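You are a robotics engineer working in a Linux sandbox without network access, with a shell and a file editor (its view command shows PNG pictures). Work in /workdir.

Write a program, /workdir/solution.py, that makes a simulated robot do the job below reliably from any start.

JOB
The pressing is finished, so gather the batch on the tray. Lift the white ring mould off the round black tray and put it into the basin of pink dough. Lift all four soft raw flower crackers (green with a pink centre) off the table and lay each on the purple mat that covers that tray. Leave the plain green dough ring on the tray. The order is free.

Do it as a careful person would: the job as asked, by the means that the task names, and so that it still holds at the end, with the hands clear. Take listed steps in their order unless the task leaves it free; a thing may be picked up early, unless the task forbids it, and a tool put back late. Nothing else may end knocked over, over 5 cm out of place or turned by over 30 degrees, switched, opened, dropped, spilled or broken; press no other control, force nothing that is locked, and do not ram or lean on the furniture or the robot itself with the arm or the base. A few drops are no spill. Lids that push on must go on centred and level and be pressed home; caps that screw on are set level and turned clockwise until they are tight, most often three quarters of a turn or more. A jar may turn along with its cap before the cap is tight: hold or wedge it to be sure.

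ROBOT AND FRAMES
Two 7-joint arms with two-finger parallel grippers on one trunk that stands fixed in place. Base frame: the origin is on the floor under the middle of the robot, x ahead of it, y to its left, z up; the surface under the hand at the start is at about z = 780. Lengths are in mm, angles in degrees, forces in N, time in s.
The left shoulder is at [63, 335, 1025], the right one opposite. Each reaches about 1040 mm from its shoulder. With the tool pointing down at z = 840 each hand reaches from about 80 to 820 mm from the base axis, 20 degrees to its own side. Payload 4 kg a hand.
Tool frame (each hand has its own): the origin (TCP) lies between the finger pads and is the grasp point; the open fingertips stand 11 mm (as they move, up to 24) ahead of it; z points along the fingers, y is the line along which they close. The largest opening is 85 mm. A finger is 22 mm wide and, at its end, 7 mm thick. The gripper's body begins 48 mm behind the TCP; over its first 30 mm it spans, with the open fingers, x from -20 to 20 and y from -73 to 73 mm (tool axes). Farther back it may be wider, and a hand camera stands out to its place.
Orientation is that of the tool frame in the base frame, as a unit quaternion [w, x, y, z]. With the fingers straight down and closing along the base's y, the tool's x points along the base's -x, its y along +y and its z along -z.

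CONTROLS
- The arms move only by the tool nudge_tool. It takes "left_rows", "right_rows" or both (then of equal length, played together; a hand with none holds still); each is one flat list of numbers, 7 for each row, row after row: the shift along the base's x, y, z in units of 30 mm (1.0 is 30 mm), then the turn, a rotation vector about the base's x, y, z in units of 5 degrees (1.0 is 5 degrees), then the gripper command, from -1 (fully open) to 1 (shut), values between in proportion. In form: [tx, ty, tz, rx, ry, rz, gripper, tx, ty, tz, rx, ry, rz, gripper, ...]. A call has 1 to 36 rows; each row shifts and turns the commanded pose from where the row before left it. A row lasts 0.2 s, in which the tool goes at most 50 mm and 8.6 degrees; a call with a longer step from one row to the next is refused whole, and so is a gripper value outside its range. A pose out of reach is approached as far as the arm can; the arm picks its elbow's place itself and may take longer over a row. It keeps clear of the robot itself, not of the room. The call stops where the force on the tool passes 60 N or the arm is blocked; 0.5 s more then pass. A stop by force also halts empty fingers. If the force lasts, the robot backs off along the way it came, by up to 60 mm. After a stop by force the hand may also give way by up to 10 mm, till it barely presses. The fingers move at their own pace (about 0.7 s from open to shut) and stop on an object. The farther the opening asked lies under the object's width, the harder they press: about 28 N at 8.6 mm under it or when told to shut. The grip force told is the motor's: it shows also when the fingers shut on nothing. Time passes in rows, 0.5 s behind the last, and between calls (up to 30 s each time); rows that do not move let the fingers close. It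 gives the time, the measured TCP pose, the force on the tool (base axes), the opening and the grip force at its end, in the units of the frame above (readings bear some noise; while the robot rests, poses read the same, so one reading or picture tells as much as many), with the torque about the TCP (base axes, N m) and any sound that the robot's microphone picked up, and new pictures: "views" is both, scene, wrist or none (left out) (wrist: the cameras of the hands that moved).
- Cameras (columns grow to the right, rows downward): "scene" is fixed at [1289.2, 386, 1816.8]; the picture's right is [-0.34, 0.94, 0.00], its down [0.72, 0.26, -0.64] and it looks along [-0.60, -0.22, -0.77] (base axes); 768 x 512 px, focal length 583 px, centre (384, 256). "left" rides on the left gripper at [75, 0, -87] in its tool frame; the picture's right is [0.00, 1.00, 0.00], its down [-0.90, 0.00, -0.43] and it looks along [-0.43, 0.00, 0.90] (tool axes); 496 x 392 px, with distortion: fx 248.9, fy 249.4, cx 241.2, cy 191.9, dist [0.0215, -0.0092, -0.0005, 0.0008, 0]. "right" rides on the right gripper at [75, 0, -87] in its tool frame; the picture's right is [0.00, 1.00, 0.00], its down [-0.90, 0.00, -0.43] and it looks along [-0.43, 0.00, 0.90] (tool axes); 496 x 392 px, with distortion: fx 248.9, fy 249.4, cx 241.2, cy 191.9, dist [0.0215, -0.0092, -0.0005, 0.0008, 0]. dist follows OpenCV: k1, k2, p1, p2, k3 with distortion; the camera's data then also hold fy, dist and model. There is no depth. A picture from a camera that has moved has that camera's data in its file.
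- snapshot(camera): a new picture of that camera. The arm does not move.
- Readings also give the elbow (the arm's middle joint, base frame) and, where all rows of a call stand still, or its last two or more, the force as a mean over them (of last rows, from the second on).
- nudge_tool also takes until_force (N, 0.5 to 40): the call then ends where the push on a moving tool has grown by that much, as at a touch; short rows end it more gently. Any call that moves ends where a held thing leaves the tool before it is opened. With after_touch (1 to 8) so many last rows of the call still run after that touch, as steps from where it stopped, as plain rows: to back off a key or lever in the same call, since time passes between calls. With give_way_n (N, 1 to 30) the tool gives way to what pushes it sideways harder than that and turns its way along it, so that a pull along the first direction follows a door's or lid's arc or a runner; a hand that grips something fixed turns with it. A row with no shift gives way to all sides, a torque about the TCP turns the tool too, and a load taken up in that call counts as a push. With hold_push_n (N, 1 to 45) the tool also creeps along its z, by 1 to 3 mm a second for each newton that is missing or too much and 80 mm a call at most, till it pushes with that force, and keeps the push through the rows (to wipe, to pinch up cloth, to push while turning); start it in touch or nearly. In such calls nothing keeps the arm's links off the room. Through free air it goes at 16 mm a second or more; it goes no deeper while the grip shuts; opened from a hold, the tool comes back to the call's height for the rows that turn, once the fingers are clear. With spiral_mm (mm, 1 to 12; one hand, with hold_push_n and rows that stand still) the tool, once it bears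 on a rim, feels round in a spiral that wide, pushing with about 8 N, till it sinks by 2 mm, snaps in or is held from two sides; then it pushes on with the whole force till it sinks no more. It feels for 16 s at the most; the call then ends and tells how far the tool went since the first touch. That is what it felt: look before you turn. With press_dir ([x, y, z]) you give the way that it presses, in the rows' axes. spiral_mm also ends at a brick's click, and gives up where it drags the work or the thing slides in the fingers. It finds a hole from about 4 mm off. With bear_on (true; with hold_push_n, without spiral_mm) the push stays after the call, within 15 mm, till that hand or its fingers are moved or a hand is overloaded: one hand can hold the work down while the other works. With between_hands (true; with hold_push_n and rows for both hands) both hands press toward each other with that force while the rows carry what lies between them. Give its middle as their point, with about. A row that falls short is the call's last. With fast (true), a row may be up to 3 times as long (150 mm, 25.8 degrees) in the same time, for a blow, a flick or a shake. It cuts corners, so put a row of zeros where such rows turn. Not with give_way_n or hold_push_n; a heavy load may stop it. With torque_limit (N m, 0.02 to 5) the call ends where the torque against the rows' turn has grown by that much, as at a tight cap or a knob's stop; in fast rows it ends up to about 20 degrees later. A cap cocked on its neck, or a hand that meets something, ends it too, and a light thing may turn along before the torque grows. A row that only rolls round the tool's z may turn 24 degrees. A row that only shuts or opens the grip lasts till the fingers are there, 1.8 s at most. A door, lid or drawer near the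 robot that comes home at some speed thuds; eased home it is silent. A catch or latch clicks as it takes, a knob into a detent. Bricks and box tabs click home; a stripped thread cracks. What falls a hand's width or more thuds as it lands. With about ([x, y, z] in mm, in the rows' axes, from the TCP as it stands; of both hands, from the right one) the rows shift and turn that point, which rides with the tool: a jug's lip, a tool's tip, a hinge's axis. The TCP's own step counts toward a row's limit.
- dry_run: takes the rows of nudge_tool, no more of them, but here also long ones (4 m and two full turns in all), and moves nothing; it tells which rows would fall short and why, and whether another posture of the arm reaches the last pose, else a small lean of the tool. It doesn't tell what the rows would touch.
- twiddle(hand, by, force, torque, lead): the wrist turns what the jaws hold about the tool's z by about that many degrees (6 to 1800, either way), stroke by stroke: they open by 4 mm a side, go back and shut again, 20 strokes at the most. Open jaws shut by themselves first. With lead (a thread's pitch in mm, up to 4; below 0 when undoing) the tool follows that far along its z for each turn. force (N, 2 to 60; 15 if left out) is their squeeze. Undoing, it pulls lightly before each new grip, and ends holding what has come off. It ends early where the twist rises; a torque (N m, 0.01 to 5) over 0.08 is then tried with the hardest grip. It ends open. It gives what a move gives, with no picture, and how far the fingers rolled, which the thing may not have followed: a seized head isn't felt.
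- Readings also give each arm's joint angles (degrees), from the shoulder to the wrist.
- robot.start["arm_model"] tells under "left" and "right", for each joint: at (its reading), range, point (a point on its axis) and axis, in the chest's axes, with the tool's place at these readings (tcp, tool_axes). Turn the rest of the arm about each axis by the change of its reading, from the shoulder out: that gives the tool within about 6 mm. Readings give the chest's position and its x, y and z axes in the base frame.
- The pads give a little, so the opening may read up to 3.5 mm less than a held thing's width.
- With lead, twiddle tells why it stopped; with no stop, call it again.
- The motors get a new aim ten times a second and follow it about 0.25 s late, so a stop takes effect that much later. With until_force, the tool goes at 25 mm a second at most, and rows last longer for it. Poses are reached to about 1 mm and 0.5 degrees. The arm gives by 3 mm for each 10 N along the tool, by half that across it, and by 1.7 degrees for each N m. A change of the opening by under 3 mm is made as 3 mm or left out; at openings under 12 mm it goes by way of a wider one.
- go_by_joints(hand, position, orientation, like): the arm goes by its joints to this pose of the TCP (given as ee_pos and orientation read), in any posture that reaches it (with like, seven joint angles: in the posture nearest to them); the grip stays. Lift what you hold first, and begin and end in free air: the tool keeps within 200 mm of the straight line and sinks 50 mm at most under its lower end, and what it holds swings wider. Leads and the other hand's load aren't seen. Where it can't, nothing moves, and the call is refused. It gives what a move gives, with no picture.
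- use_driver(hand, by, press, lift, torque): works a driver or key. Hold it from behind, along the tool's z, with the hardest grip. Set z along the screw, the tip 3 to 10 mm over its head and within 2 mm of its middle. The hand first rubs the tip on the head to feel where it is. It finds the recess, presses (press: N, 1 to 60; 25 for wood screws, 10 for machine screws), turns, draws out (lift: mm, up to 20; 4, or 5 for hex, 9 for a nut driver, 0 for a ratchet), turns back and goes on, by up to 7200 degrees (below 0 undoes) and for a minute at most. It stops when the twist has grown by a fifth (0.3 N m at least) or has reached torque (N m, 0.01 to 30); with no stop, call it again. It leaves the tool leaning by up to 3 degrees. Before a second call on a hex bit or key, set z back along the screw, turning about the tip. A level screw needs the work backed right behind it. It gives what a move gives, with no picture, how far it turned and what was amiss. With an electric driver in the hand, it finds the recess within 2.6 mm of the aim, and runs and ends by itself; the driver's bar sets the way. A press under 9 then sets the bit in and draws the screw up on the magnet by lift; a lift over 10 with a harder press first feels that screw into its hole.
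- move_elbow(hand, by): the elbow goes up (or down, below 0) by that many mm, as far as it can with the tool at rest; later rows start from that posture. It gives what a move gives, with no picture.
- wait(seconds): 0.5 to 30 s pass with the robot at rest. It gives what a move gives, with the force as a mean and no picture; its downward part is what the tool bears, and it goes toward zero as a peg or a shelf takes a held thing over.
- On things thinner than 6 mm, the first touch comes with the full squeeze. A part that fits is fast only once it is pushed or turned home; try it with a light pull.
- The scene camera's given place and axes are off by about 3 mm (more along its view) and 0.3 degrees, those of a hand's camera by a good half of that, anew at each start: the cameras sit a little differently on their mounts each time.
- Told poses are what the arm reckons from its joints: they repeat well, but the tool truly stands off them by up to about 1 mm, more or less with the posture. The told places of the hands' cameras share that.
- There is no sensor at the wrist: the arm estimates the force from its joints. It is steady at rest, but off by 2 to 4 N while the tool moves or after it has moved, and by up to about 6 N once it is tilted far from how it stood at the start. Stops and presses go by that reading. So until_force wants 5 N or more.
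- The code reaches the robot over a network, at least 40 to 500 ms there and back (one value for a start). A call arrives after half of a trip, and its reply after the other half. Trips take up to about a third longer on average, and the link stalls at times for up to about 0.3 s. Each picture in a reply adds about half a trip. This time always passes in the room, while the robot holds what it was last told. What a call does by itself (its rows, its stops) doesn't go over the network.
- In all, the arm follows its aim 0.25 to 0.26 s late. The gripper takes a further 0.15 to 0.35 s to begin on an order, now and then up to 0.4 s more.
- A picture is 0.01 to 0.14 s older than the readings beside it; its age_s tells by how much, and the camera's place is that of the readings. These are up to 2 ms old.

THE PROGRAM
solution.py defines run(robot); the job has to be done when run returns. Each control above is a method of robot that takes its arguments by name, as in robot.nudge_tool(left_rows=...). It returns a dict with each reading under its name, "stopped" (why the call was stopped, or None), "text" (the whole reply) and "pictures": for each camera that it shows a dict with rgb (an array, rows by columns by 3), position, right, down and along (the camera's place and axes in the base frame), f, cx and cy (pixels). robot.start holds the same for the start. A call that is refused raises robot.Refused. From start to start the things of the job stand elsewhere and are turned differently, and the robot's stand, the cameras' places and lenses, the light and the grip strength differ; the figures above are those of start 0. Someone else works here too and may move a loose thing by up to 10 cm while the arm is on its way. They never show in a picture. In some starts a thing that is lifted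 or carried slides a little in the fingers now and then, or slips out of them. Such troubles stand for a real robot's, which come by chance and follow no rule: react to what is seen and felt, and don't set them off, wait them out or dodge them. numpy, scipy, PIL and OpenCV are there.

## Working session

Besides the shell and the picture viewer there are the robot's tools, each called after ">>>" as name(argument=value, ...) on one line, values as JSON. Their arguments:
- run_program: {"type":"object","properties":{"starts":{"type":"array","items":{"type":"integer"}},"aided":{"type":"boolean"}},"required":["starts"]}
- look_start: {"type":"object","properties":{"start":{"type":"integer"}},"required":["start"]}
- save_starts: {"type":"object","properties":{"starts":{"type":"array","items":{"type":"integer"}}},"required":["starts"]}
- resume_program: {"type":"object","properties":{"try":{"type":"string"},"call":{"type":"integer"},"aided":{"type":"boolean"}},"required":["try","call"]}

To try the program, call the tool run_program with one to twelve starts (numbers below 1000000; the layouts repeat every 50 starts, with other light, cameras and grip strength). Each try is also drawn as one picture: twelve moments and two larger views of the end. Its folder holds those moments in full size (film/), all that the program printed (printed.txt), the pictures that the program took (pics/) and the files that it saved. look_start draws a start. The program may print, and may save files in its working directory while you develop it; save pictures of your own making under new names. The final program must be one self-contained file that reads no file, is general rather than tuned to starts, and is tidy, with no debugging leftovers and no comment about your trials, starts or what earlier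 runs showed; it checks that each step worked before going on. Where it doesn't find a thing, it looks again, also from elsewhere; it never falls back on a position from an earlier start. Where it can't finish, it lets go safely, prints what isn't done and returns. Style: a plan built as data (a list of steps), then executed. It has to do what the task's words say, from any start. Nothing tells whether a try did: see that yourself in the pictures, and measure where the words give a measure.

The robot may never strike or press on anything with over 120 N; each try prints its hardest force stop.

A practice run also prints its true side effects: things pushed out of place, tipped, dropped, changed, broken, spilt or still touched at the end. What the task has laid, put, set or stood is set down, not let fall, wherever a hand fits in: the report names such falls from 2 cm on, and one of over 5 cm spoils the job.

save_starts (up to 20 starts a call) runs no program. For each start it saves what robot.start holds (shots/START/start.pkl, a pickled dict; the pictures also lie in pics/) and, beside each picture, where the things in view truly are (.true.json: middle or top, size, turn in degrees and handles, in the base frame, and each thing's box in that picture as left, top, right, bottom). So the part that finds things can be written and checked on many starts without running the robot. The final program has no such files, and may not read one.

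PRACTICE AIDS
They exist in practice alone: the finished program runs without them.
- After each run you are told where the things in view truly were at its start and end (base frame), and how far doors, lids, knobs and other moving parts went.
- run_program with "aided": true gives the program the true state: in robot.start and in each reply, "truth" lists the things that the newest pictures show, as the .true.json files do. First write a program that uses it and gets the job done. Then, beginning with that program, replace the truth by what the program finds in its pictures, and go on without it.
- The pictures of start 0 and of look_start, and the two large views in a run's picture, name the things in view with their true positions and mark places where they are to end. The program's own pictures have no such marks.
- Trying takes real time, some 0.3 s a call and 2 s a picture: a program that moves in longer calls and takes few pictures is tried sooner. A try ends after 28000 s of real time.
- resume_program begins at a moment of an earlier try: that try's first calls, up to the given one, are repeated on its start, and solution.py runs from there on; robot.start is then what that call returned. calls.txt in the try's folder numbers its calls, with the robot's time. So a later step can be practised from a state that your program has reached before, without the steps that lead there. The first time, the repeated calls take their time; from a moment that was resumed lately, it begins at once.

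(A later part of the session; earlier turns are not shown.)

```bash
cd /workdir; cat dev/p1_head.py dev/p2_vision.py
```

```text
"""Put the ring mould into the basin of pink dough and lay the four crackers on the tray.

Lengths are in mm and angles in degrees, in the robot's base frame.
"""
from collections import namedtuple

import cv2
import numpy as np
from scipy import ndimage
from scipy.spatial.transform import Rotation

# Sizes of the things; heights are above what they stand on.
TABLE_Z = 780.0
MAT_HEIGHT, MAT_RADIUS, TRAY_RADIUS = 56.0, 198.0, 212.0
MOULD_HEIGHT, MOULD_RADIUS = 16.0, 47.3
BASIN_HEIGHT, BASIN_RADIUS, FLOOR_HEIGHT, FLOOR_RADIUS = 163.0, 213.0, 7.0, 128.0
CRACKER_HEIGHT, CRACKER_RADIUS, CRACKERS = 6.0, 46.0, 4
MAT_Z = TABLE_Z + MAT_HEIGHT

# The robot and the part of the table in front of it.
OPEN, FINGER_WIDTH, NEAREST, REACH = 85.0, 22.0, 270.0, 720.0
SHOULDER = {"left": np.array([60.0, 330.0]), "right": np.array([60.0, -330.0])}
SHOULDER_Z, HAND_LENGTH, WRIST_RANGE = 1025.0, 310.0, (250.0, 722.0)
REST = {"left": np.array([400.0, 450.0]), "right": np.array([400.0, -450.0])}
REST_JOINTS = [-19.0, 10.0, 0.0, 90.0, 0.0, 80.0, 19.0]
YAWS, GRIP_YAWS = np.arange(100.0, 281.0, 10.0), np.arange(110.0, 261.0, 10.0)
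HIGH_Z, REST_Z = TABLE_Z + 300, TABLE_Z + 340
WORK_CENTRE, WORK_HALF = np.array([550.0, 0.0]), 800.0

# How the things are handled.
LANDING_ROLL, RIM_PUSH, CRACKER_GRIP = 9.0, 6.0, 57.5
STRIP_ROLL, STRIP_OPENING = 20.0, 34.0
SPOT_RADIUS, LAID_RADIUS = 90.0, 120.0
OVER_RIM_Z = TABLE_Z + BASIN_HEIGHT + 55
CARRY_Z = MAT_Z + 25
MOULD_FIT = 0.32
TRIES = 6


class Trouble(Exception):
    """A part of a step did not work out."""


# ---------------------------------------------------------------- pictures

def norm(v):
    return float(np.linalg.norm(v))


def heading(angle):
    """Unit vectors in the table's plane at these angles from the base's x."""
    return np.stack([np.cos(np.radians(angle)), np.sin(np.radians(angle))], -1)


def bearing(v):
    return float(np.degrees(np.arctan2(v[1], v[0])))


def project(picture, points):
    """Column and row of base-frame points in a picture (NaN where they are far out of view)."""
    d = np.asarray(points, float) - picture["position"]
    depth = d @ picture["along"]
    depth = np.where(depth < 1, np.nan, depth)
    x, y = d @ picture["right"] / depth, d @ picture["down"] / depth
    if picture.get("dist") is not None:
        k1, k2, p1, p2, k3 = picture["dist"]
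        r2 = x * x + y * y
        r2 = np.where(r2 > 3, np.nan, r2)
        gain = 1 + k1 * r2 + k2 * r2 ** 2 + k3 * r2 ** 3
        x, y = (x * gain + 2 * p1 * x * y + p2 * (r2 + 2 * x * x),
                y * gain + p1 * (r2 + 2 * y * y) + 2 * p2 * x * y)
    return np.stack([picture["cx"] + picture["f"] * x,
                     picture["cy"] + picture.get("fy", picture["f"]) * y], -1)


class TopView:
    """A picture redrawn as a square map of the level plane at height z, `cell` mm to a pixel."""

    def __init__(self, picture, centre, half, z, cell, blur=0.0):
        count = int(2 * half / cell) | 1
        axis = (np.arange(count) - count // 2) * cell
        self.cell = cell
        self.xy = np.stack(np.meshgrid(centre[0] + axis, centre[1] + axis, indexing="ij"), -1)
        pixels = project(picture, np.dstack([self.xy, np.full((count, count), z)]))
        u, v = np.nan_to_num(pixels, nan=-9.0).astype(np.float32).transpose(2, 0, 1)
        rows, columns = picture["rgb"].shape[:2]
        self.seen = (u >= 0) & (u <= columns - 1) & (v >= 0) & (v <= rows - 1)
        self.behind_fingers = (np.abs(u - picture["cx"]) > 0.31 * picture["f"]) & (v - picture["cy"] > 0.1 * picture["f"])
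        rgb = cv2.remap(np.asarray(picture["rgb"], np.float32), u, v, cv2.INTER_LINEAR)
        if blur:
            rgb = cv2.GaussianBlur(rgb, (0, 0), blur / cell)
        self.r, self.g, self.b = rgb.transpose(2, 0, 1)

    @property
    def green(self):
        return (self.g - self.r > 0.15 * (self.g + 10)) & (self.g - self.b > 0.3 * (self.g + 10))

    @property
    def pink(self):
        return np.minimum(self.r, self.b) - self.g > 0.2 * (np.maximum(self.r, self.b) + 10)

    @property
    def teal(self):
        return (self.g - self.r > 0.2 * (self.g + 10)) & (self.b > self.r) & (self.b < 1.1 * self.g)

    @property
    def wood(self):
        return (self.r - self.b > 0.2 * (self.r + 10)) & (self.g > self.b)

    @property
    def dark(self):
        return np.maximum(np.maximum(self.r, self.g), self.b) < 75

    def share(self, mask, inner, outer):
        """For a ring around each pixel, the part of it that is seen to lie in the mask."""
        reach = int(outer / self.cell) + 1
        radius = np.hypot(*np.mgrid[-reach:reach + 1, -reach:reach + 1]) * self.cell
        kernel = ((radius >= inner) & (radius <= outer)).astype(np.float32)
        return cv2.filter2D((mask * self.seen).astype(np.float32), -1, kernel / kernel.sum(),
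                            borderType=cv2.BORDER_CONSTANT)

    def sample(self, values, points):
        index = (np.asarray(points) - self.xy[0, 0]) / self.cell
        return ndimage.map_coordinates(np.asarray(values, np.float32),
                                       [index[..., 0], index[..., 1]], order=1)

    def within(self, centre, radius):
        return np.linalg.norm(self.xy - centre, axis=-1) < radius

    def best(self, score):
        index = np.unravel_index(np.argmax(score), score.shape)
        return self.xy[index].copy(), float(score[index])


def find_tray(pictures):
    """Middle of the raised purple mat with a black rim; mats on the table do not line up there."""
    total = seen = dough = 0
    for picture in pictures:
        view = TopView(picture, WORK_CENTRE, WORK_HALF, MAT_Z, 4)
        mat = view.r - view.g > 0.15 * (view.r + 10)
        rim = MAT_RADIUS + 4, TRAY_RADIUS
        total += (view.share(view.pink | view.green, 0, MAT_RADIUS - 20) * 0.5
                  + view.share(mat, MAT_RADIUS - 14, MAT_RADIUS - 2) - view.share(mat, *rim)
                  + view.share(view.dark, *rim) * 0.5)
        seen += view.share(view.seen, *rim)
        dough += view.share(view.green, 0, MAT_RADIUS - 10)
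    centre, score = view.best(total / np.maximum(seen, 0.8) * (dough > 0.02))
    return centre if score > 0.85 else None


def find_basin(picture):
    """Middle of the green basin that holds pink dough."""
    view = TopView(picture, WORK_CENTRE, WORK_HALF, TABLE_Z + BASIN_HEIGHT, 4)
    rim = (view.share(view.teal, BASIN_RADIUS - 16, BASIN_RADIUS - 2)
           - view.share(view.teal, BASIN_RADIUS + 2, BASIN_RADIUS + 16))
    seen = view.share(view.seen, BASIN_RADIUS - 16, BASIN_RADIUS + 16)
    dough = view.share(view.pink * 1.0 - view.green, 0, BASIN_RADIUS - 10)
    centre, score = view.best(rim / np.maximum(seen, 0.6) * (dough > 0.03))
    return centre if score > 0.3 else None


def find_bare_floor(picture, basin):
    """The place on the basin's floor that is farthest from the dough, the paddle and the wall."""
    view = TopView(picture, basin, FLOOR_RADIUS + 10, TABLE_Z + FLOOR_HEIGHT + 10, 2, blur=2)
    taken = ndimage.binary_opening(view.pink | view.wood, iterations=6) | ~view.seen
    return view.best(ndimage.distance_transform_edt(~taken & view.within(basin, FLOOR_RADIUS)))[0]


def find_mould(picture, centre, half, z, cell=1.5):
    """Where a thin white circle of the mould's size fits best at height z, within `half` of the centre, and how well."""
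    view = TopView(picture, centre, half + MOULD_RADIUS + 10, z, cell, blur=0.7)
    light = np.log(view.g + 25)

    def shifted(image, by):
        matrix = np.array([[1, 0, -by[1] / cell], [0, 1, -by[0] / cell]], np.float32)
        return cv2.warpAffine(image, matrix, light.shape[::-1])

    usable = ndimage.binary_erosion(view.seen, iterations=int(8 / cell))
    usable &= ~ndimage.binary_dilation(view.green | view.teal, iterations=2)
    total, spokes = 0, heading(np.arange(0, 180, 7.5))
    for spoke in spokes:
        beside = [np.minimum(shifted(light, 3 * way * spoke), shifted(light, 6 * way * spoke)) for way in (-1, 1)]
        ridge = (np.clip((light - np.maximum(*beside)) / 0.18, 0, 1) * usable).astype(np.float32)
        total += shifted(ridge, MOULD_RADIUS * spoke) + shifted(ridge, -MOULD_RADIUS * spoke)
    return view.best(total / (2 * len(spokes)) * view.within(centre, half))


def white_loop_in(picture, basin):
    """Whether a white loop, flat or leaning, lies inside the basin's rim."""
    view = TopView(picture, basin, BASIN_RADIUS, TABLE_Z + BASIN_HEIGHT, 1.0, blur=0.7)
    inside = view.within(basin, BASIN_RADIUS - 20) & view.seen
    least, most = np.min([view.r, view.g, view.b], 0), np.max([view.r, view.g, view.b], 0)
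    white = inside & (least > 0.75 * most) & (least > 1.25 * np.median(view.g[inside & view.teal]))
    loop = ndimage.binary_dilation(white, iterations=8)
    return 300 < np.sum(ndimage.binary_fill_holes(loop) & ~loop) < 3500


def mat_change(before, after, mould):
    """The part of the bare mat round the mould that differs between two pictures from one place."""
    old, new = [TopView(picture, mould, 150, MAT_Z, 1.0, blur=0.5) for picture in (before, after)]
    bare = ndimage.binary_erosion(ndimage.binary_closing(old.pink & new.pink, iterations=3) & old.seen, iterations=6)
    eye = after["position"]
    for height in (0, 20, 40, 60):
        bare &= np.linalg.norm(old.xy + (eye[:2] - old.xy) * height / (eye[2] - MAT_Z) - mould, axis=-1) > MOULD_RADIUS + 8
    bare &= old.within(mould, 150)
    if not bare.any():
        return 0.0
    change = np.log((new.r + new.b + 60) / (old.r + old.b + 60))
    change = np.minimum(np.abs(change - np.median(change[bare])), 0.2)
    return float(np.mean(cv2.GaussianBlur(change, (0, 0), 3)[bare] > 0.06))


def dough_shift(before, after, near, z):
    """Area over which green dough has come or gone between two pictures of an open hand's camera."""
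    old, new = [TopView(picture, near, 90, z, 1.0, blur=1.0) for picture in (before, after)]
    bare = [view.seen & ~view.green & (view.pink | ~view.dark & ~view.behind_fingers) for view in (old, new)]
    changed = old.green & bare[1] | new.green & bare[0]
    return float(ndimage.binary_opening(changed, iterations=2).sum())


def find_rounds(picture, centre, half, z, least=0.65):
    """Middles of the cracker-sized green rounds in a picture, taken to lie at height z; the best fit comes first."""
    view = TopView(picture, centre, half, z, 2, blur=2)
    green, filled, found = view.green, view.share(view.pink | view.green, 0, 22), []
    while True:
        middle, score = view.best(view.share(green, 28, 41) + 0.2 * filled - 0.7 * view.share(green, 51, 58))
        if score < least:
            return found
        found.append(middle)
        green &= ~view.within(middle, CRACKER_RADIUS + 6)


class Outline(namedtuple("Outline", "middle edge")):
    """A cracker's middle and points round its edge."""

    def span(self, yaw):
        """The width that jaws at this yaw meet, and the point midway between those two edges."""
        reach = self.edge - self.middle
        across = reach[np.abs(reach @ heading(yaw)) <= FINGER_WIDTH / 2 + 1] @ heading(yaw + 90)
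        low, high = across.min(initial=0.0), across.max(initial=0.0)
        low, high = (low if low < -20 else -high), (high if high > 20 else -low)
        return high - low, self.middle + heading(yaw + 90) * (high + low) / 2


def find_outline(picture, near, z):
    """The outline, at height z, of the green round that lies within 35 mm of `near`."""
    view = TopView(picture, near, 105, z, 0.75, blur=0.75)
    green = ndimage.binary_closing(view.green, iterations=2)
    middle, score = view.best((view.share(green, 28, 41) - 0.5 * view.share(green, 51, 58)) * view.within(near, 35))
    if score < 0.5:
        return None
    body = green | view.within(middle, 31)
    body = ndimage.binary_closing(body | ndimage.binary_fill_holes(body) & (view.pink | view.dark), iterations=3)
    spokes, radii = heading(np.arange(0, 360, 5.0)), np.arange(15, 62, 0.5)
    for _ in range(3):
        outside = view.sample(body, middle + spokes[:, None] * radii[:, None]) < 0.5
        radius = radii[np.argmax(outside, 1)] - 0.25
        free = outside.any(1)
        free &= free.any() and np.abs(radius - np.median(radius[free])) < 9
        if free.mean() < 0.4:
            return None
        edge = (middle + spokes * radius[:, None])[free]
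        radius = np.where(free, radius, np.median(radius[free]))
        middle = middle + 2 * np.mean(spokes * radius[:, None], 0)
    return Outline(middle, edge)
```

```bash
cd /workdir; cat dev/p3_arm.py
```

```text
# ---------------------------------------------------------------- arms

class Pose(namedtuple("Pose", "x y z yaw roll lean opening", defaults=(0.0, 0.0, OPEN))):
    """A hand, placed by the point midway between its fingertips.

    At yaw 0 the jaws close along the base's y and the camera looks along x. Roll raises the finger
    on the +y side; lean points the fingers the way that the camera looks.
    """

    @property
    def xy(self):
        return np.array(self[:2])

    @property
    def rotation(self):
        return Rotation.from_euler("ZXY", [self.yaw, self.roll, 180 - self.lean], degrees=True)

    @property
    def tcp(self):
        """The fingers swing on links, so their tips stand farther ahead as they close."""
        ahead = np.sqrt(57.15 ** 2 - (self.opening / 2 - 5.4) ** 2) - 32.5
        return np.array(self[:3]) - self.rotation.apply([0, 0, ahead])

    def but(self, xy=None, **changes):
        if xy is not None:
            changes.update(x=xy[0], y=xy[1])
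        return self._replace(**changes)

    def fingertip(self, side):
        """Inner edge of the fingertip on the tool's +y (side 1) or -y (side -1)."""
        return np.array(self[:3]) + self.rotation.apply([0, side * self.opening / 2, 0])

    def with_fingertip(self, side, point):
        x, y, z = np.array(self[:3]) + point - self.fingertip(side)
        return self.but(x=x, y=y, z=z)

    def blend(self, other, count):
        return [Pose(*values) for values in np.linspace(self, other, count + 1)[1:]]


def turn_between(a, b):
    return np.degrees((b.rotation * a.rotation.inv()).as_rotvec())


def path_through(start, waypoints, step, turn=8.0):
    """Poses from the start through the waypoints, at most `step` and `turn` apart."""
    path = [start]
    for goal in waypoints:
        last = path[-1]
        count = max(norm(goal.tcp - last.tcp) / step, np.abs(np.subtract(goal, last)[3:6]).sum() / turn)
        path += last.blend(goal, max(1, int(np.ceil(count - 1e-6))))
    return path[1:]


class Arm:
    def __init__(self, robot, side):
        self.robot, self.side, self.reply = robot, side, robot.start
        self.pose = Pose(0.0, 0.0, 0.0, 0.0)
        self.pose = self.measured()
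        self.picture = self.load = None

    def read(self, name):
        return self.reply[f"{self.side}_{name}"]

    def measured(self):
        w, x, y, z = self.read("orientation")
        level = Rotation.from_quat([x, y, z, w]) * Rotation.from_euler("y", -180, degrees=True)
        yaw, roll, pitch = level.as_euler("ZXY", degrees=True)
        yaw += 360 * round((self.pose.yaw - yaw) / 360)
        pose = Pose(0.0, 0.0, 0.0, yaw, roll, -pitch, self.pose.opening)
        x, y, z = np.array(self.read("ee_pos")) - pose.tcp
        return pose.but(x=x, y=y, z=z)

    def rows(self, path):
        values = []
        for a, b in zip([self.pose] + path, path):
            values += [*(b.tcp - a.tcp) / 30, *turn_between(a, b) / 5, np.clip(1 - 2 * b.opening / OPEN, -1, 1)]
        return {f"{self.side}_rows": [float(v) for v in values]}

    def in_range(self, *poses):
        """Whether these poses leave the elbow neither stretched nor folded to its end."""
        wrists = [pose.tcp - pose.rotation.apply([0, 0, HAND_LENGTH]) for pose in poses]
        return all(WRIST_RANGE[0] < norm(wrist - [*SHOULDER[self.side], SHOULDER_Z]) < WRIST_RANGE[1] for wrist in wrists)

    def reaches(self, *waypoints):
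        path = path_through(self.pose, waypoints, 250, 45)
        return self.in_range(*waypoints[1:]) and "fall short" not in self.robot.dry_run(**self.rows(path))["text"]

    def go(self, *waypoints, step=45.0, look=False):
        """Move through the waypoints; with `look`, the hand's camera takes a picture at the end."""
        path = path_through(self.pose, waypoints, step)
        while path:
            part, path = path[:36], path[36:]
            self.reply = self.robot.nudge_tool(**self.rows(part), views="wrist" if look and not path else "none")
            self.pose, now = part[-1], self.measured()
            if self.reply["stopped"] or "out of reach" in self.reply["text"]:
                self.pose = now
                raise Trouble(self.reply["stopped"] or f"the {self.side} hand fell short of its goal")
        if look:
            pictures = self.reply["pictures"]
            if self.side not in pictures:
                pictures = self.robot.snapshot(camera=self.side)["pictures"]
            self.picture = pictures[self.side]

    def feel_down(self, depth, force=5.0):
        """Sink by `depth` at most and stop at a touch; tells whether there was one."""
        path = path_through(self.pose, [self.pose.but(z=self.pose.z - depth)], 3.0)
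        for first in range(0, len(path), 36):
            part = path[first:first + 36]
            self.reply = self.robot.nudge_tool(**self.rows(part), until_force=force)
            self.pose = part[-1]
            if self.reply["stopped"] or self.measured().z > self.pose.z + 2.5:
                self.pose = self.pose.but(z=self.measured().z)
                return True
        return False

    def jaw_path(self, opening, start=None):
        """Poses that work the jaws slowly while the fingertips keep their height."""
        start = start or self.pose
        count = max(1, int(abs(opening - start.opening) / 3.8))
        return start.blend(start.but(opening=opening), count)

    def rest(self):
        """Rise, and go aside into a posture that leaves every joint room to turn."""
        rest = Pose(*REST[self.side], REST_Z, 180.0, opening=self.pose.opening)
        if self.pose.z < HIGH_Z:
            inward = (SHOULDER[self.side] - self.pose.xy) * 0.1
            self.go(self.pose.but(z=max(self.pose.z, MAT_Z + 90)), self.pose.but(self.pose.xy + inward, z=HIGH_Z))
        x, y, z, w = rest.rotation.as_quat()
        self.reply = self.robot.go_by_joints(hand=self.side, position=rest.tcp.tolist(),
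                                             orientation=[w, x, y, z], like=REST_JOINTS)
        self.pose = rest
        if self.reply["stopped"] or norm(self.measured().tcp - rest.tcp) > 10:
            self.pose = self.measured()
            raise Trouble(f"the {self.side} arm did not reach its resting place")

    def look_over(self, xy, z=HIGH_Z, yaw=None):
        """Look down on a place with open jaws from this height; gives the picture."""
        yaw = self.pose.yaw if yaw is None else yaw
        clear = MAT_Z + 60
        start = self.pose.but(z=max(self.pose.z, clear))
        for yaw in sorted(YAWS[::3], key=lambda other: abs(other - yaw)):
            view = Pose(*(xy - heading(yaw) * 0.17 * (z - TABLE_Z)), z, yaw)
            route = [start, view.but(z=max(z, clear)), view]
            if self.reaches(*route):
                self.go(*route, look=True)
                return self.picture
        raise Trouble(f"the {self.side} hand cannot look at {np.round(xy)}")
```

```bash
cd /workdir; cat dev/p4_job.py
```

```text
# ---------------------------------------------------------------- the job

def spread_spots(tray, taken, count):
    """Places near the tray's middle for `count` crackers, as far from each other and the taken ones as can be."""
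    grid = np.mgrid[-100:101:5, -100:101:5].reshape(2, -1).T
    grid = tray + grid[np.linalg.norm(grid, axis=1) <= SPOT_RADIUS]
    best_room, best = -1.0, None
    for turn in range(0, 360, 15):
        spots = list(tray + SPOT_RADIUS * heading(turn + 72.0 * np.arange(count)))
        for index in list(range(count)) * 8:
            others = np.array(taken + spots[:index] + spots[index + 1:]).reshape(-1, 2)
            crowding = (np.linalg.norm(grid[:, None] - others, axis=2) / 100 + 0.01) ** -8.0
            spots[index] = grid[np.argmin(crowding.sum(1))]
        room = min([norm(a - b) for i, a in enumerate(spots) for b in taken + spots[:i]], default=0.0)
        if room > best_room:
            best_room, best = room, spots
    return best


def finger_room(xy, yaw, reach, rounds):
    """Least gap between the green rounds and fingers that stand `reach` to either side of xy."""
    fingers = [xy + side * reach * heading(yaw + 90) for side in (-1, 1)]
    return min([norm(finger - other) - CRACKER_RADIUS for finger in fingers for other in rounds], default=99.0)


class Job:
    """What is known of the things, and the moves that handle them."""

    def __init__(self, robot):
        self.robot = robot
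        self.left, self.right = Arm(robot, "left"), Arm(robot, "right")
        self.tray = self.basin = self.ring = self.spot = self.origin = None
        self.mould_in_basin = False
        self.on_tray, self.laid, self.strays, self.on_table = [], [], [], []
        self.places_tried, self.grips_tried = [], []
        self.setbacks = 0

    # ---- looking

    @property
    def view_yaw(self):
        """The side from which the hands look; it changes with every setback."""
        return (190.0, 130.0, 250.0)[self.setbacks % 3]

    def scene(self):
        return self.robot.snapshot(camera="scene")["pictures"]["scene"]

    def survey(self):
        """Find the tray and the basin with the scene camera; after a setback, with the hands' cameras first."""
        pictures = [self.scene(), *[self.robot.start["pictures"][side] for side in ("left", "right")]]
        if self.setbacks:
            over_tray = self.right.look_over(WORK_CENTRE - [100, 0], REST_Z, self.view_yaw)
            self.right.rest()
            leftward = self.left.look_over(WORK_CENTRE + [100, 150 + 100 * (self.setbacks % 3)], REST_Z, YAWS[0])
            self.left.rest()
            pictures[1:] = [over_tray]
            pictures.insert(0, leftward)
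        self.tray = find_tray(pictures)
        self.basin = next((xy for xy in map(find_basin, pictures) if xy is not None), None)
        if not self.surveyed():
            raise Trouble("the tray or the basin is not to be seen")

    def surveyed(self):
        return self.tray is not None and self.basin is not None

    def look_at_tray(self, arm):
        picture = arm.look_over(self.tray, yaw=self.view_yaw)
        tray = find_tray([picture])
        if tray is None:
            tray = find_tray([picture, self.scene()])
        if tray is None:
            raise Trouble("the tray is not to be seen")
        tray = self.tray = tray if norm(tray - self.tray) > 18 else self.tray
        self.on_tray = [xy for xy in find_rounds(picture, tray, 280, MAT_Z + CRACKER_HEIGHT) if norm(xy - tray) < MAT_RADIUS + 5]
        if not self.on_tray:
            raise Trouble("the green ring is not to be seen")
        ring = min(self.on_tray, key=lambda xy: 0 if self.ring is None else norm(xy - tray - self.ring))
        self.ring = ring - tray
        crackers = [xy for xy in self.on_tray if xy is not ring]
        self.laid = [xy for xy in crackers if norm(xy - tray) < LAID_RADIUS]
        self.strays = [xy for xy in crackers if norm(xy - tray) >= LAID_RADIUS]
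        self.note("tray")
        return picture

    def table_crackers(self, picture, least=0.65):
        found = []
        for xy in find_rounds(picture, SHOULDER["right"], REACH + 60, TABLE_Z + CRACKER_HEIGHT, least):
            eye = picture["position"]
            over_tray = xy + (eye[:2] - xy) * MAT_HEIGHT / (eye[2] - TABLE_Z - CRACKER_HEIGHT)
            if norm(over_tray - self.tray) > MAT_RADIUS and norm(xy - SHOULDER["right"]) < REACH:
                found.append(xy)
        return found

    def look_at_table(self):
        """Find the crackers on the table with the hand's camera, led by the scene camera."""
        guesses = self.on_table or self.table_crackers(self.scene()) or [REST["right"]]
        beside_tray = self.tray + (TRAY_RADIUS + 60) * heading(bearing(REST["right"] - self.tray))
        for place in [np.mean(guesses, 0), *guesses, beside_tray]:
            self.on_table = self.table_crackers(self.right.look_over(place, yaw=self.view_yaw))
            if self.on_table:
                return
        if not self.strays:
            self.on_table = self.table_crackers(self.right.picture, least=0.25)[:1]

    def look_into_basin(self):
        """Find the basin anew, a free spot in it, and whether the mould is there."""
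        arm = self.left
        if not self.surveyed():
            self.survey()
        for _ in range(3):
            out = self.basin - SHOULDER["left"]
            view = Pose(*(self.basin - 30 * out / norm(out)), REST_Z - 20, bearing(out) + 180, lean=-25.0)
            expected, self.basin = self.basin, None
            arm.go(arm.pose.but(z=max(arm.pose.z, OVER_RIM_Z)), view, look=True)
            self.basin = find_basin(arm.picture)
            if self.basin is None:
                raise Trouble("the basin is not to be seen")
            if norm(self.basin - expected) < 50:
                break
        self.spot = find_bare_floor(arm.picture, self.basin)
        self.mould_in_basin = white_loop_in(arm.picture, self.basin)
        self.note("basin")

    def note(self, *tags):
        pass

    # ---- the mould

    def locate_mould(self):
        """The mould's middle and the height of what it lies on: the mat or else the table."""
        picture = self.look_at_tray(self.left)
        way = bearing(self.basin - self.tray)
        for turn in (0, 60, -60, None):
            on_mat = *find_mould(picture, self.tray, TRAY_RADIUS, MAT_Z + MOULD_HEIGHT), MAT_Z
            on_table = *find_mould(picture, self.tray, 500, TABLE_Z + MOULD_HEIGHT), TABLE_Z
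            xy, score, surface = max(on_mat, on_table, key=lambda found: found[1])
            self.note("mould?", on_mat, on_table)
            if score > MOULD_FIT and norm(xy - self.basin) > BASIN_RADIUS:
                return xy, surface
            if turn is not None:
                picture = self.left.look_over(self.tray + (TRAY_RADIUS + 60) * heading(way + turn), yaw=self.view_yaw)
        raise Trouble("the mould is not to be seen")

    def mould_near(self, xy, half, surface):
        xy, score = find_mould(self.left.picture, xy, half, surface + MOULD_HEIGHT, 1.0)
        self.note("mould", xy, score)
        if score < MOULD_FIT:
            raise Trouble("the mould is no longer where it was")
        return xy

    def check_mould_held(self):
        self.note("width", self.left.read("width"))
        if not 2.0 < self.left.read("width") < 10.0:
            raise Trouble("the mould is not between the fingers")

    def take_mould(self, side, basin_yaw):
        """Pinch the mould's wall on this side of the hand, well above the mat, and lift it."""
        arm = self.left
        xy, surface = self.locate_mould()
        arm.look_over(xy, MAT_Z + 130)
        xy = self.mould_near(xy, 130, surface)
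        low = surface + 8.5

        def grip_at(xy, yaw):
            return Pose(*(xy + side * MOULD_RADIUS * heading(yaw + 90)), low, yaw, lean=-12.0, opening=34.0)

        def cost(yaw):
            wall = grip_at(xy, yaw).xy
            room = finger_room(wall, yaw, 24, self.on_tray)
            if surface < MAT_Z:
                room = min(norm(wall - self.tray) - TRAY_RADIUS - 50, norm(wall - self.basin) - BASIN_RADIUS - 70)
            return max(0, 25 - room) + 0.02 * abs(yaw - basin_yaw)

        for yaw in sorted(YAWS, key=cost):
            if arm.reaches(grip_at(xy, yaw).but(z=arm.pose.z), grip_at(xy, yaw)):
                break
        else:
            raise Trouble("the mould is out of reach")
        arm.go(grip_at(xy, yaw).but(z=arm.pose.z), grip_at(xy, yaw).but(z=low + 26), step=30, look=True)
        xy = self.mould_near(xy, 30, surface)
        grip = grip_at(xy, yaw)
        raised = grip.but(z=low + 35, opening=0.0)
        arm.go(*[raised] * 3, look=True)
        undisturbed = arm.picture
        for higher in (0.0, 2.5) * 4:
            arm.go(*[grip.but(z=low + higher + 18)] * 3)
            if arm.feel_down(18, force=8.0):
                raise Trouble("a finger came down on something")
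            arm.load = "mould"
            arm.go(*arm.jaw_path(14.0), *[arm.pose.but(opening=0.0)] * 4)
            self.check_mould_held()
            arm.go(raised, raised, step=10, look=True)
            self.check_mould_held()
            self.note("area", mat_change(undisturbed, arm.picture, xy))
            if surface < MAT_Z or mat_change(undisturbed, arm.picture, xy) < 0.13:
                return
            arm.go(raised.but(z=low + higher + 2), step=8)
            arm.go(*[arm.pose.but(opening=grip.opening)] * 4)
            arm.load = None
        raise Trouble("the mat clings to the mould")

    def set_down_mould(self):
        arm = self.left
        if arm.read("width") > 2.0 and not arm.feel_down(arm.pose.z - TABLE_Z):
            raise Trouble("the mould found nothing to rest on")
        self.note("touch", arm.pose.z, arm.read("wrist_force"), arm.read("width"))
        arm.go(*[arm.pose.but(opening=26.0)] * 4)
        arm.load = None
        arm.go(arm.pose.but(z=arm.pose.z + 40), step=10)

    def move_mould(self):
        arm = self.left
        self.look_into_basin()
        if self.mould_in_basin:
            return
        yaw = arm.pose.yaw
        side = 1 if (self.basin - self.spot) @ heading(yaw + 90) > 0 else -1
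        offset = side * MOULD_RADIUS * heading(yaw + 90)
        seen_at = find_basin(self.scene())
        self.take_mould(side, yaw)
        for lean in (12.0, 16.0, 20.0, 25.0, 30.0):
            over = Pose(*(self.basin + offset), OVER_RIM_Z, yaw, lean=-lean, opening=0.0)
            inside = over.but(self.spot + offset, z=TABLE_Z + 75)
            if arm.in_range(over, inside):
                break
        else:
            raise Trouble("the basin is out of reach")
        towards = (arm.pose.xy - self.basin) / norm(arm.pose.xy - self.basin)
        arm.go(arm.pose.but(z=max(arm.pose.z, MAT_Z + 40)),
               over.but(self.basin + towards * (BASIN_RADIUS + 110), lean=arm.pose.lean), over, step=40)
        self.check_mould_held()
        now_at = find_basin(self.scene())
        self.note("over", lean, seen_at, now_at)
        if seen_at is not None and now_at is not None and norm(now_at - seen_at) > 25:
            self.basin, inside = self.basin + now_at - seen_at, inside.but(inside.xy + now_at - seen_at)
            arm.go(over.but(self.basin + offset))
        arm.go(inside, step=25)
        self.check_mould_held()
        self.set_down_mould()
        arm.go(arm.pose.but(self.basin, z=OVER_RIM_Z))
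        self.look_into_basin()
        arm.rest()

    # ---- the crackers

    def outline_near(self, xy, surface):
        outline = find_outline(self.right.picture, xy, surface + CRACKER_HEIGHT)
        if outline is None:
            raise Trouble("the cracker is no longer where it was")
        return outline

    def push_from_shoulder(self, xy):
        """With the back of a finger, slide a cracker that lies too close to the shoulder away; gives its new place."""
        arm = self.right
        out = bearing(xy - SHOULDER["right"])
        side = 1 if out < 0 else -1
        behind = Pose(*(xy - heading(out) * (CRACKER_RADIUS + 17)), TABLE_Z + 12, out + 180 + 88 * side, -22.0 * side, opening=0.0)
        route = [behind.but(xy, z=arm.pose.z), behind.but(z=TABLE_Z + 35), behind]
        if not arm.reaches(*route):
            raise Trouble("the cracker is out of reach")
        arm.go(*route, step=20)
        if not arm.feel_down(16):
            raise Trouble("the fingers did not find the table")
        self.note("push", arm.pose.z, xy)
        low = arm.pose.but(z=arm.pose.z + 0.8)
        end = SHOULDER["right"] + heading(out) * (NEAREST + 6 - CRACKER_RADIUS)
        back = low.but(end - 15 * heading(out))
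        arm.go(low, low.but(end), back, back.but(z=TABLE_Z + 30), step=6)
        self.note("pushed")
        return end + heading(out) * CRACKER_RADIUS

    def draw_from_tray(self, xy):
        """With the fingertips on top, slide a cracker out from the tray's rim; gives its new place."""
        arm = self.right
        angle = bearing(xy - self.tray)
        grip = self.tray + heading(angle) * max(norm(xy - self.tray), TRAY_RADIUS + 28)
        way = heading(max(angle, -110)) * (TRAY_RADIUS + 90 - norm(xy - self.tray))
        above = Pose(*grip, MAT_Z + 20, YAWS[0] + (angle - YAWS[0]) % 180, opening=0.0)
        route = [above.but(z=arm.pose.z), above]
        if not arm.reaches(*route, above.but(grip + way, z=TABLE_Z)):
            raise Trouble("the cracker is out of reach")
        arm.go(*route, step=30)
        arm.feel_down(above.z - TABLE_Z - 5)
        self.note("draw", arm.pose.z, xy - self.tray)
        foot = above.but(grip + heading(angle) * (arm.pose.z - TABLE_Z - 5), z=TABLE_Z + 5)
        end = foot.but(foot.xy + way)
        arm.go(foot, end, end.but(z=TABLE_Z + 30), step=6)
        self.note("pushed")
        return xy + way

    def make_room(self, xy):
        """Slide a cracker away from where no hand fits round it."""
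        if norm(xy - self.tray) < TRAY_RADIUS + 80:
            return self.draw_from_tray(xy)
        if norm(xy - SHOULDER["right"]) < NEAREST:
            return self.push_from_shoulder(xy)
        raise Trouble("the cracker is out of reach")

    def choose_grip(self, outline, surface, others):
        """The best yaw for the jaws and the side of the finger that comes down first, if any is in reach."""
        arm = self.right
        earlier = [(yaw, side) for xy, yaw, side in self.grips_tried if norm(xy - outline.middle) < 30]

        def cost(grip):
            yaw, side = grip
            width, middle = outline.span(yaw)
            across = heading(yaw + 90)
            hand = middle + np.array([75 * across, -75 * across, -45 * heading(yaw), 15 * heading(yaw)])
            rim_gap = min((np.linalg.norm(hand - self.tray, axis=1) - TRAY_RADIUS) * (1 if surface < MAT_Z else -1))
            repeats = sum(side == old_side and abs(yaw - old_yaw) < 25 for old_yaw, old_side in earlier)
            return (width + max(0, 8 - finger_room(middle + 4 * side * across, yaw, 50, others))
                    + 3 * max(0, 25 - rim_gap) + 6 * repeats + 0.005 * abs(yaw - arm.pose.yaw))

        grips = sorted(((yaw, side) for yaw in GRIP_YAWS for side in (1, -1)), key=cost)
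        worst = cost(grips[0]) + 2 + 5 * (self.tries_at(outline.middle) > 1)
        for yaw, side in grips:
            low = Pose(*outline.middle, surface, yaw)
            if cost((yaw, side)) < worst and arm.reaches(low.but(z=arm.pose.z), low.but(roll=-LANDING_ROLL * side), low):
                self.grips_tried.append((outline.middle, yaw, side))
                return yaw, side
        return None

    def plan_grip(self, xy, surface, others):
        """Look at the cracker from close by, making room round it if need be; gives its outline and the grip."""
        if surface < MAT_Z and norm(xy - self.tray) < TRAY_RADIUS + 45:
            xy = self.make_room(xy)
        for may_push in (surface < MAT_Z, False):
            self.right.look_over(xy, surface + 80)
            outline = self.outline_near(xy, surface)
            grip = self.choose_grip(outline, surface, others)
            if grip is not None:
                return outline, grip
            if not may_push:
                raise Trouble("the cracker is out of reach")
            xy = self.make_room(outline.middle)

    def take_cracker(self, xy, surface, others):
        """Squeeze the cracker's rim from two sides with the fingertips on the surface."""
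        arm = self.right
        outline, (yaw, side) = self.plan_grip(xy, surface, others)
        low = Pose(*outline.middle, surface + 25, yaw)
        arm.go(low.but(z=arm.pose.z), low, step=20, look=True)
        width, middle = self.outline_near(outline.middle, surface).span(yaw)
        across = heading(yaw + 90)
        tilted = low.but(roll=-LANDING_ROLL * side)
        arm.go(tilted.with_fingertip(side, [*(middle + side * across * (width / 2 + 4.5)), surface + 9]))
        touched = arm.feel_down(15)
        felt = arm.pose.fingertip(side)[2] - 0.5
        self.note("felt", side, felt, bool(arm.reply["stopped"]), arm.read("wrist_force")[2], width, yaw, np.round(middle - self.tray))
        if not touched or abs(felt - surface) > 3:
            raise Trouble("the finger did not come down on the bare surface")
        rim = [*(middle + side * across * (width / 2 - RIM_PUSH)), felt + 0.3]
        level = low.with_fingertip(side, rim).but(z=felt - (0.8 if surface < MAT_Z else -0.3))
        arm.load, self.origin = "cracker", (middle, surface)
        arm.go(tilted.with_fingertip(side, rim), *tilted.with_fingertip(side, rim).blend(level, 6), step=3)
        self.note("level")
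        arm.go(*arm.jaw_path(CRACKER_GRIP), look=True)
        self.check_cracker_held()

    def green_share(self, middle, half):
        """How green a patch level with the fingertips is; both pairs count along the camera's way and across it."""
        pose = self.right.pose
        view = TopView(self.right.picture, pose.xy, 60, pose.z + 1, 1.0, blur=1.0)
        places = (view.xy - pose.xy) @ heading([pose.yaw, pose.yaw + 90]).T
        return float(view.green[np.all(np.abs(places - middle) < half, axis=-1)].mean())

    def dough_at_finger(self, side, along=-18):
        return self.green_share((along, side * (self.right.pose.opening / 2 - 5)), (14, 3.5))

    def check_cracker_held(self):
        """A cracker that is held flat shows at its near end and at either fingertip."""
        self.note("jaws", self.green_share((-34, 0), (7, 15)), self.dough_at_finger(-1), self.dough_at_finger(1))
        if self.green_share((-34, 0), (7, 15)) < 0.5 or min(map(self.dough_at_finger, (-1, 1))) < 0.25:
            raise Trouble("the cracker does not lie flat between the fingers")

    def fingers_on_dough(self):
        return [side for side in (-1, 1) if max(self.dough_at_finger(side), self.dough_at_finger(side, 0)) > 0.5]

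    def carry_cracker(self, spot):
        arm = self.right
        peeled, lifted = arm.pose.but(z=arm.pose.z + 18), arm.pose.but(z=CARRY_Z)

        def cost(yaw):
            room_to_strip = arm.in_range(*[Pose(*spot, MAT_Z, yaw, roll) for roll in (-STRIP_ROLL - 3, STRIP_ROLL + 3)])
            return max(0, 25 - finger_room(spot, yaw, 70, self.on_tray)) + 0.1 * abs(yaw - lifted.yaw) + 99 * (not room_to_strip)

        for path in (path_through(arm.pose, [peeled], 6) + path_through(peeled, [lifted], 16),
                     [lifted.but(spot, yaw=min(YAWS, key=cost))]):
            arm.go(*path, step=35, look=True)
            self.check_cracker_held()

    def set_down_cracker(self, surface):
        """Lay the cracker down while the jaws open, and free the fingers that the raw dough clings to."""
        arm = self.right
        arm.feel_down(arm.pose.z - surface - 11, force=6.0)
        self.note("down")
        arm.go(*arm.pose.blend(arm.pose.but(z=surface + 2.5, opening=OPEN), 7), look=True)
        self.note("open")
        strips = []
        while self.dough_clings(surface):
            if len(strips) > TRIES:
                raise Trouble("the cracker will not come off the finger")
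            # Changing fingers also presses a rim that was drawn out back into shape.
            strips.append(-strips[-1] if strips else max((-1, 1), key=lambda side: self.dough_at_finger(side, 0)))
            self.strip(strips[-1], surface)
        arm.load = None

    def dough_clings(self, surface):
        """Raise the hand by stages; tells whether the cracker comes along."""
        arm = self.right
        for height, least in ((24, 400), (48, 150)):
            before = arm.picture
            arm.go(arm.pose.but(z=arm.pose.z + 6), arm.pose.but(z=surface + height, roll=0.0), step=6, look=True)
            self.note("raised", height, dough_shift(before, arm.picture, arm.pose.xy, surface + CRACKER_HEIGHT), self.dough_at_finger(-1, 0), self.dough_at_finger(1, 0))
            if dough_shift(before, arm.picture, arm.pose.xy, surface + CRACKER_HEIGHT) > least:
                return True
        return False

    def strip(self, side, surface):
        """Hold the cracker's middle down with the free finger and draw the caught one out of its rim."""
        arm = self.right
        self.note("strip", side, 0)
        caught = np.array([*arm.pose.fingertip(side)[:2], surface + 12])
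        level = arm.pose.with_fingertip(side, caught)
        swings = [level.but(roll=-roll * side).with_fingertip(side, caught) for roll in np.arange(STRIP_ROLL, 0, -2)]
        tilted = next(filter(arm.in_range, swings), swings[-1])
        pressed = level.but(opening=STRIP_OPENING).with_fingertip(side, caught).but(z=surface + 7.5)
        swing = [pose.with_fingertip(side, caught) for pose in level.blend(tilted, 4) + arm.jaw_path(STRIP_OPENING, tilted)]
        arm.go(*path_through(arm.pose, [level], 6), *swing, *swing[-1].blend(pressed, 6), step=12)
        self.note("pressed")
        drawn = pressed.but(roll=12.0 * side, opening=OPEN)
        drawn = drawn if arm.in_range(drawn.with_fingertip(-side, pressed.fingertip(-side))) else drawn.but(roll=0.0)
        arm.go(*[pose.with_fingertip(-side, pressed.fingertip(-side)) for pose in pressed.blend(drawn, 12)], look=True)
        self.note("drawn")

    def give_up_cracker(self):
        """After a slip: if the cracker still hangs on, lay it flat on the mat or where it came from."""
        arm = self.right
        arm.go(arm.pose, look=True)
        if self.fingers_on_dough():
            xy, surface = (arm.pose.xy, MAT_Z) if norm(arm.pose.xy - self.tray) < LAID_RADIUS else self.origin
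            arm.go(arm.pose.but(xy), step=25, look=True)
            sides = self.fingers_on_dough()
            if sides:
                trail = 0.5 * (arm.pose.z - surface - 15) * sum(sides) * heading(arm.pose.yaw + 90)
                arm.go(arm.pose.but(xy + trail, z=min(arm.pose.z, surface + 20)), step=8)
                self.set_down_cracker(surface)
        arm.load = None

    def tries_at(self, xy):
        return sum(norm(xy - other) < 30 for other in self.places_tried)

    def awkwardness(self, xy):
        """Sort key: crackers that were tried in vain or that lie cramped go last; otherwise the nearest go first."""
        cramped = norm(xy - SHOULDER["right"]) < NEAREST or norm(xy - self.tray) < TRAY_RADIUS + 45
        return max(1, self.tries_at(xy)), cramped, norm(xy - self.tray)

    def move_cracker(self):
        self.look_at_table()
        if not self.on_table + self.strays:
            raise Trouble("no further cracker is to be seen")
        xy = min(self.on_table or self.strays, key=self.awkwardness)
        self.places_tried.append(xy)
        others = [other for other in self.on_table or self.on_tray if other is not xy]
        self.on_tray = [other for other in self.on_tray if other is not xy]
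        spots = spread_spots(self.tray, self.on_tray, max(1, CRACKERS - len(self.laid)))
        self.take_cracker(xy, TABLE_Z if self.on_table else MAT_Z, others)
        self.carry_cracker(max(spots, key=lambda spot: norm(spot - xy)))
        self.set_down_cracker(MAT_Z)
        self.look_at_tray(self.right)

    def clear_table(self):
        """Look once more where the crackers lay, and bring over one that is still there."""
        self.on_table = self.table_crackers(self.right.look_over(np.mean(self.on_table, 0), yaw=self.view_yaw))
        if self.on_table:
            self.move_cracker()

    # ---- the hands

    def rest_arms(self):
        self.left.rest()
        self.right.rest()

    def arms_at_rest(self):
        return all(norm(arm.pose.xy - REST[arm.side]) < 10 and arm.pose.yaw == 180 and not arm.load
                   for arm in (self.left, self.right))

    def let_go(self):
        if self.left.load:
            self.set_down_mould()
        if self.right.load:
            self.give_up_cracker()

    def take_stock(self):
        if self.tray is not None:
            self.look_at_tray(self.right)

    def recover(self):
        """After a setback: set down what is still held, see how the tray stands, and clear the view."""
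        self.setbacks += 1
        for action in [self.let_go] * TRIES + [self.rest_arms, self.take_stock, self.right.rest]:
            try:
                action()
            except (Trouble, self.robot.Refused) as trouble:
                print(f"Setback while recovering: {trouble}")


# ---------------------------------------------------------------- the plan

Step = namedtuple("Step", "goal action check")


def make_plan(job):
    return [
        Step("the arms are ready", job.rest_arms, job.arms_at_rest),
        Step("the tray and the basin are found", job.survey, job.surveyed),
        Step("the mould lies in the basin", job.move_mould, lambda: job.mould_in_basin),
        Step("the green ring is found", lambda: job.look_at_tray(job.right), lambda: job.ring is not None),
        *[Step(f"cracker {count} lies on the mat", job.move_cracker, lambda count=count: len(job.laid) >= count)
          for count in range(1, CRACKERS + 1)],
        Step("no cracker is left on the table", job.clear_table, lambda: not job.on_table),
        Step("the hands are clear", job.rest_arms, job.arms_at_rest),
    ]


def carry_out(step, job):
    """Try a step until its check holds; tells whether it did."""
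    for _ in range(TRIES):
        if step.check():
            break
        try:
            step.action()
        except (Trouble, job.robot.Refused) as trouble:
            print(f"Setback before {step.goal}: {trouble}")
            job.recover()
    return step.check()


def run(robot):
    job = Job(robot)
    plan = make_plan(job)
    for index, step in enumerate(plan):
        if not carry_out(step, job):
            print("Not done:", "; ".join(later.goal for later in plan[index:] if not later.check()))
            return
```

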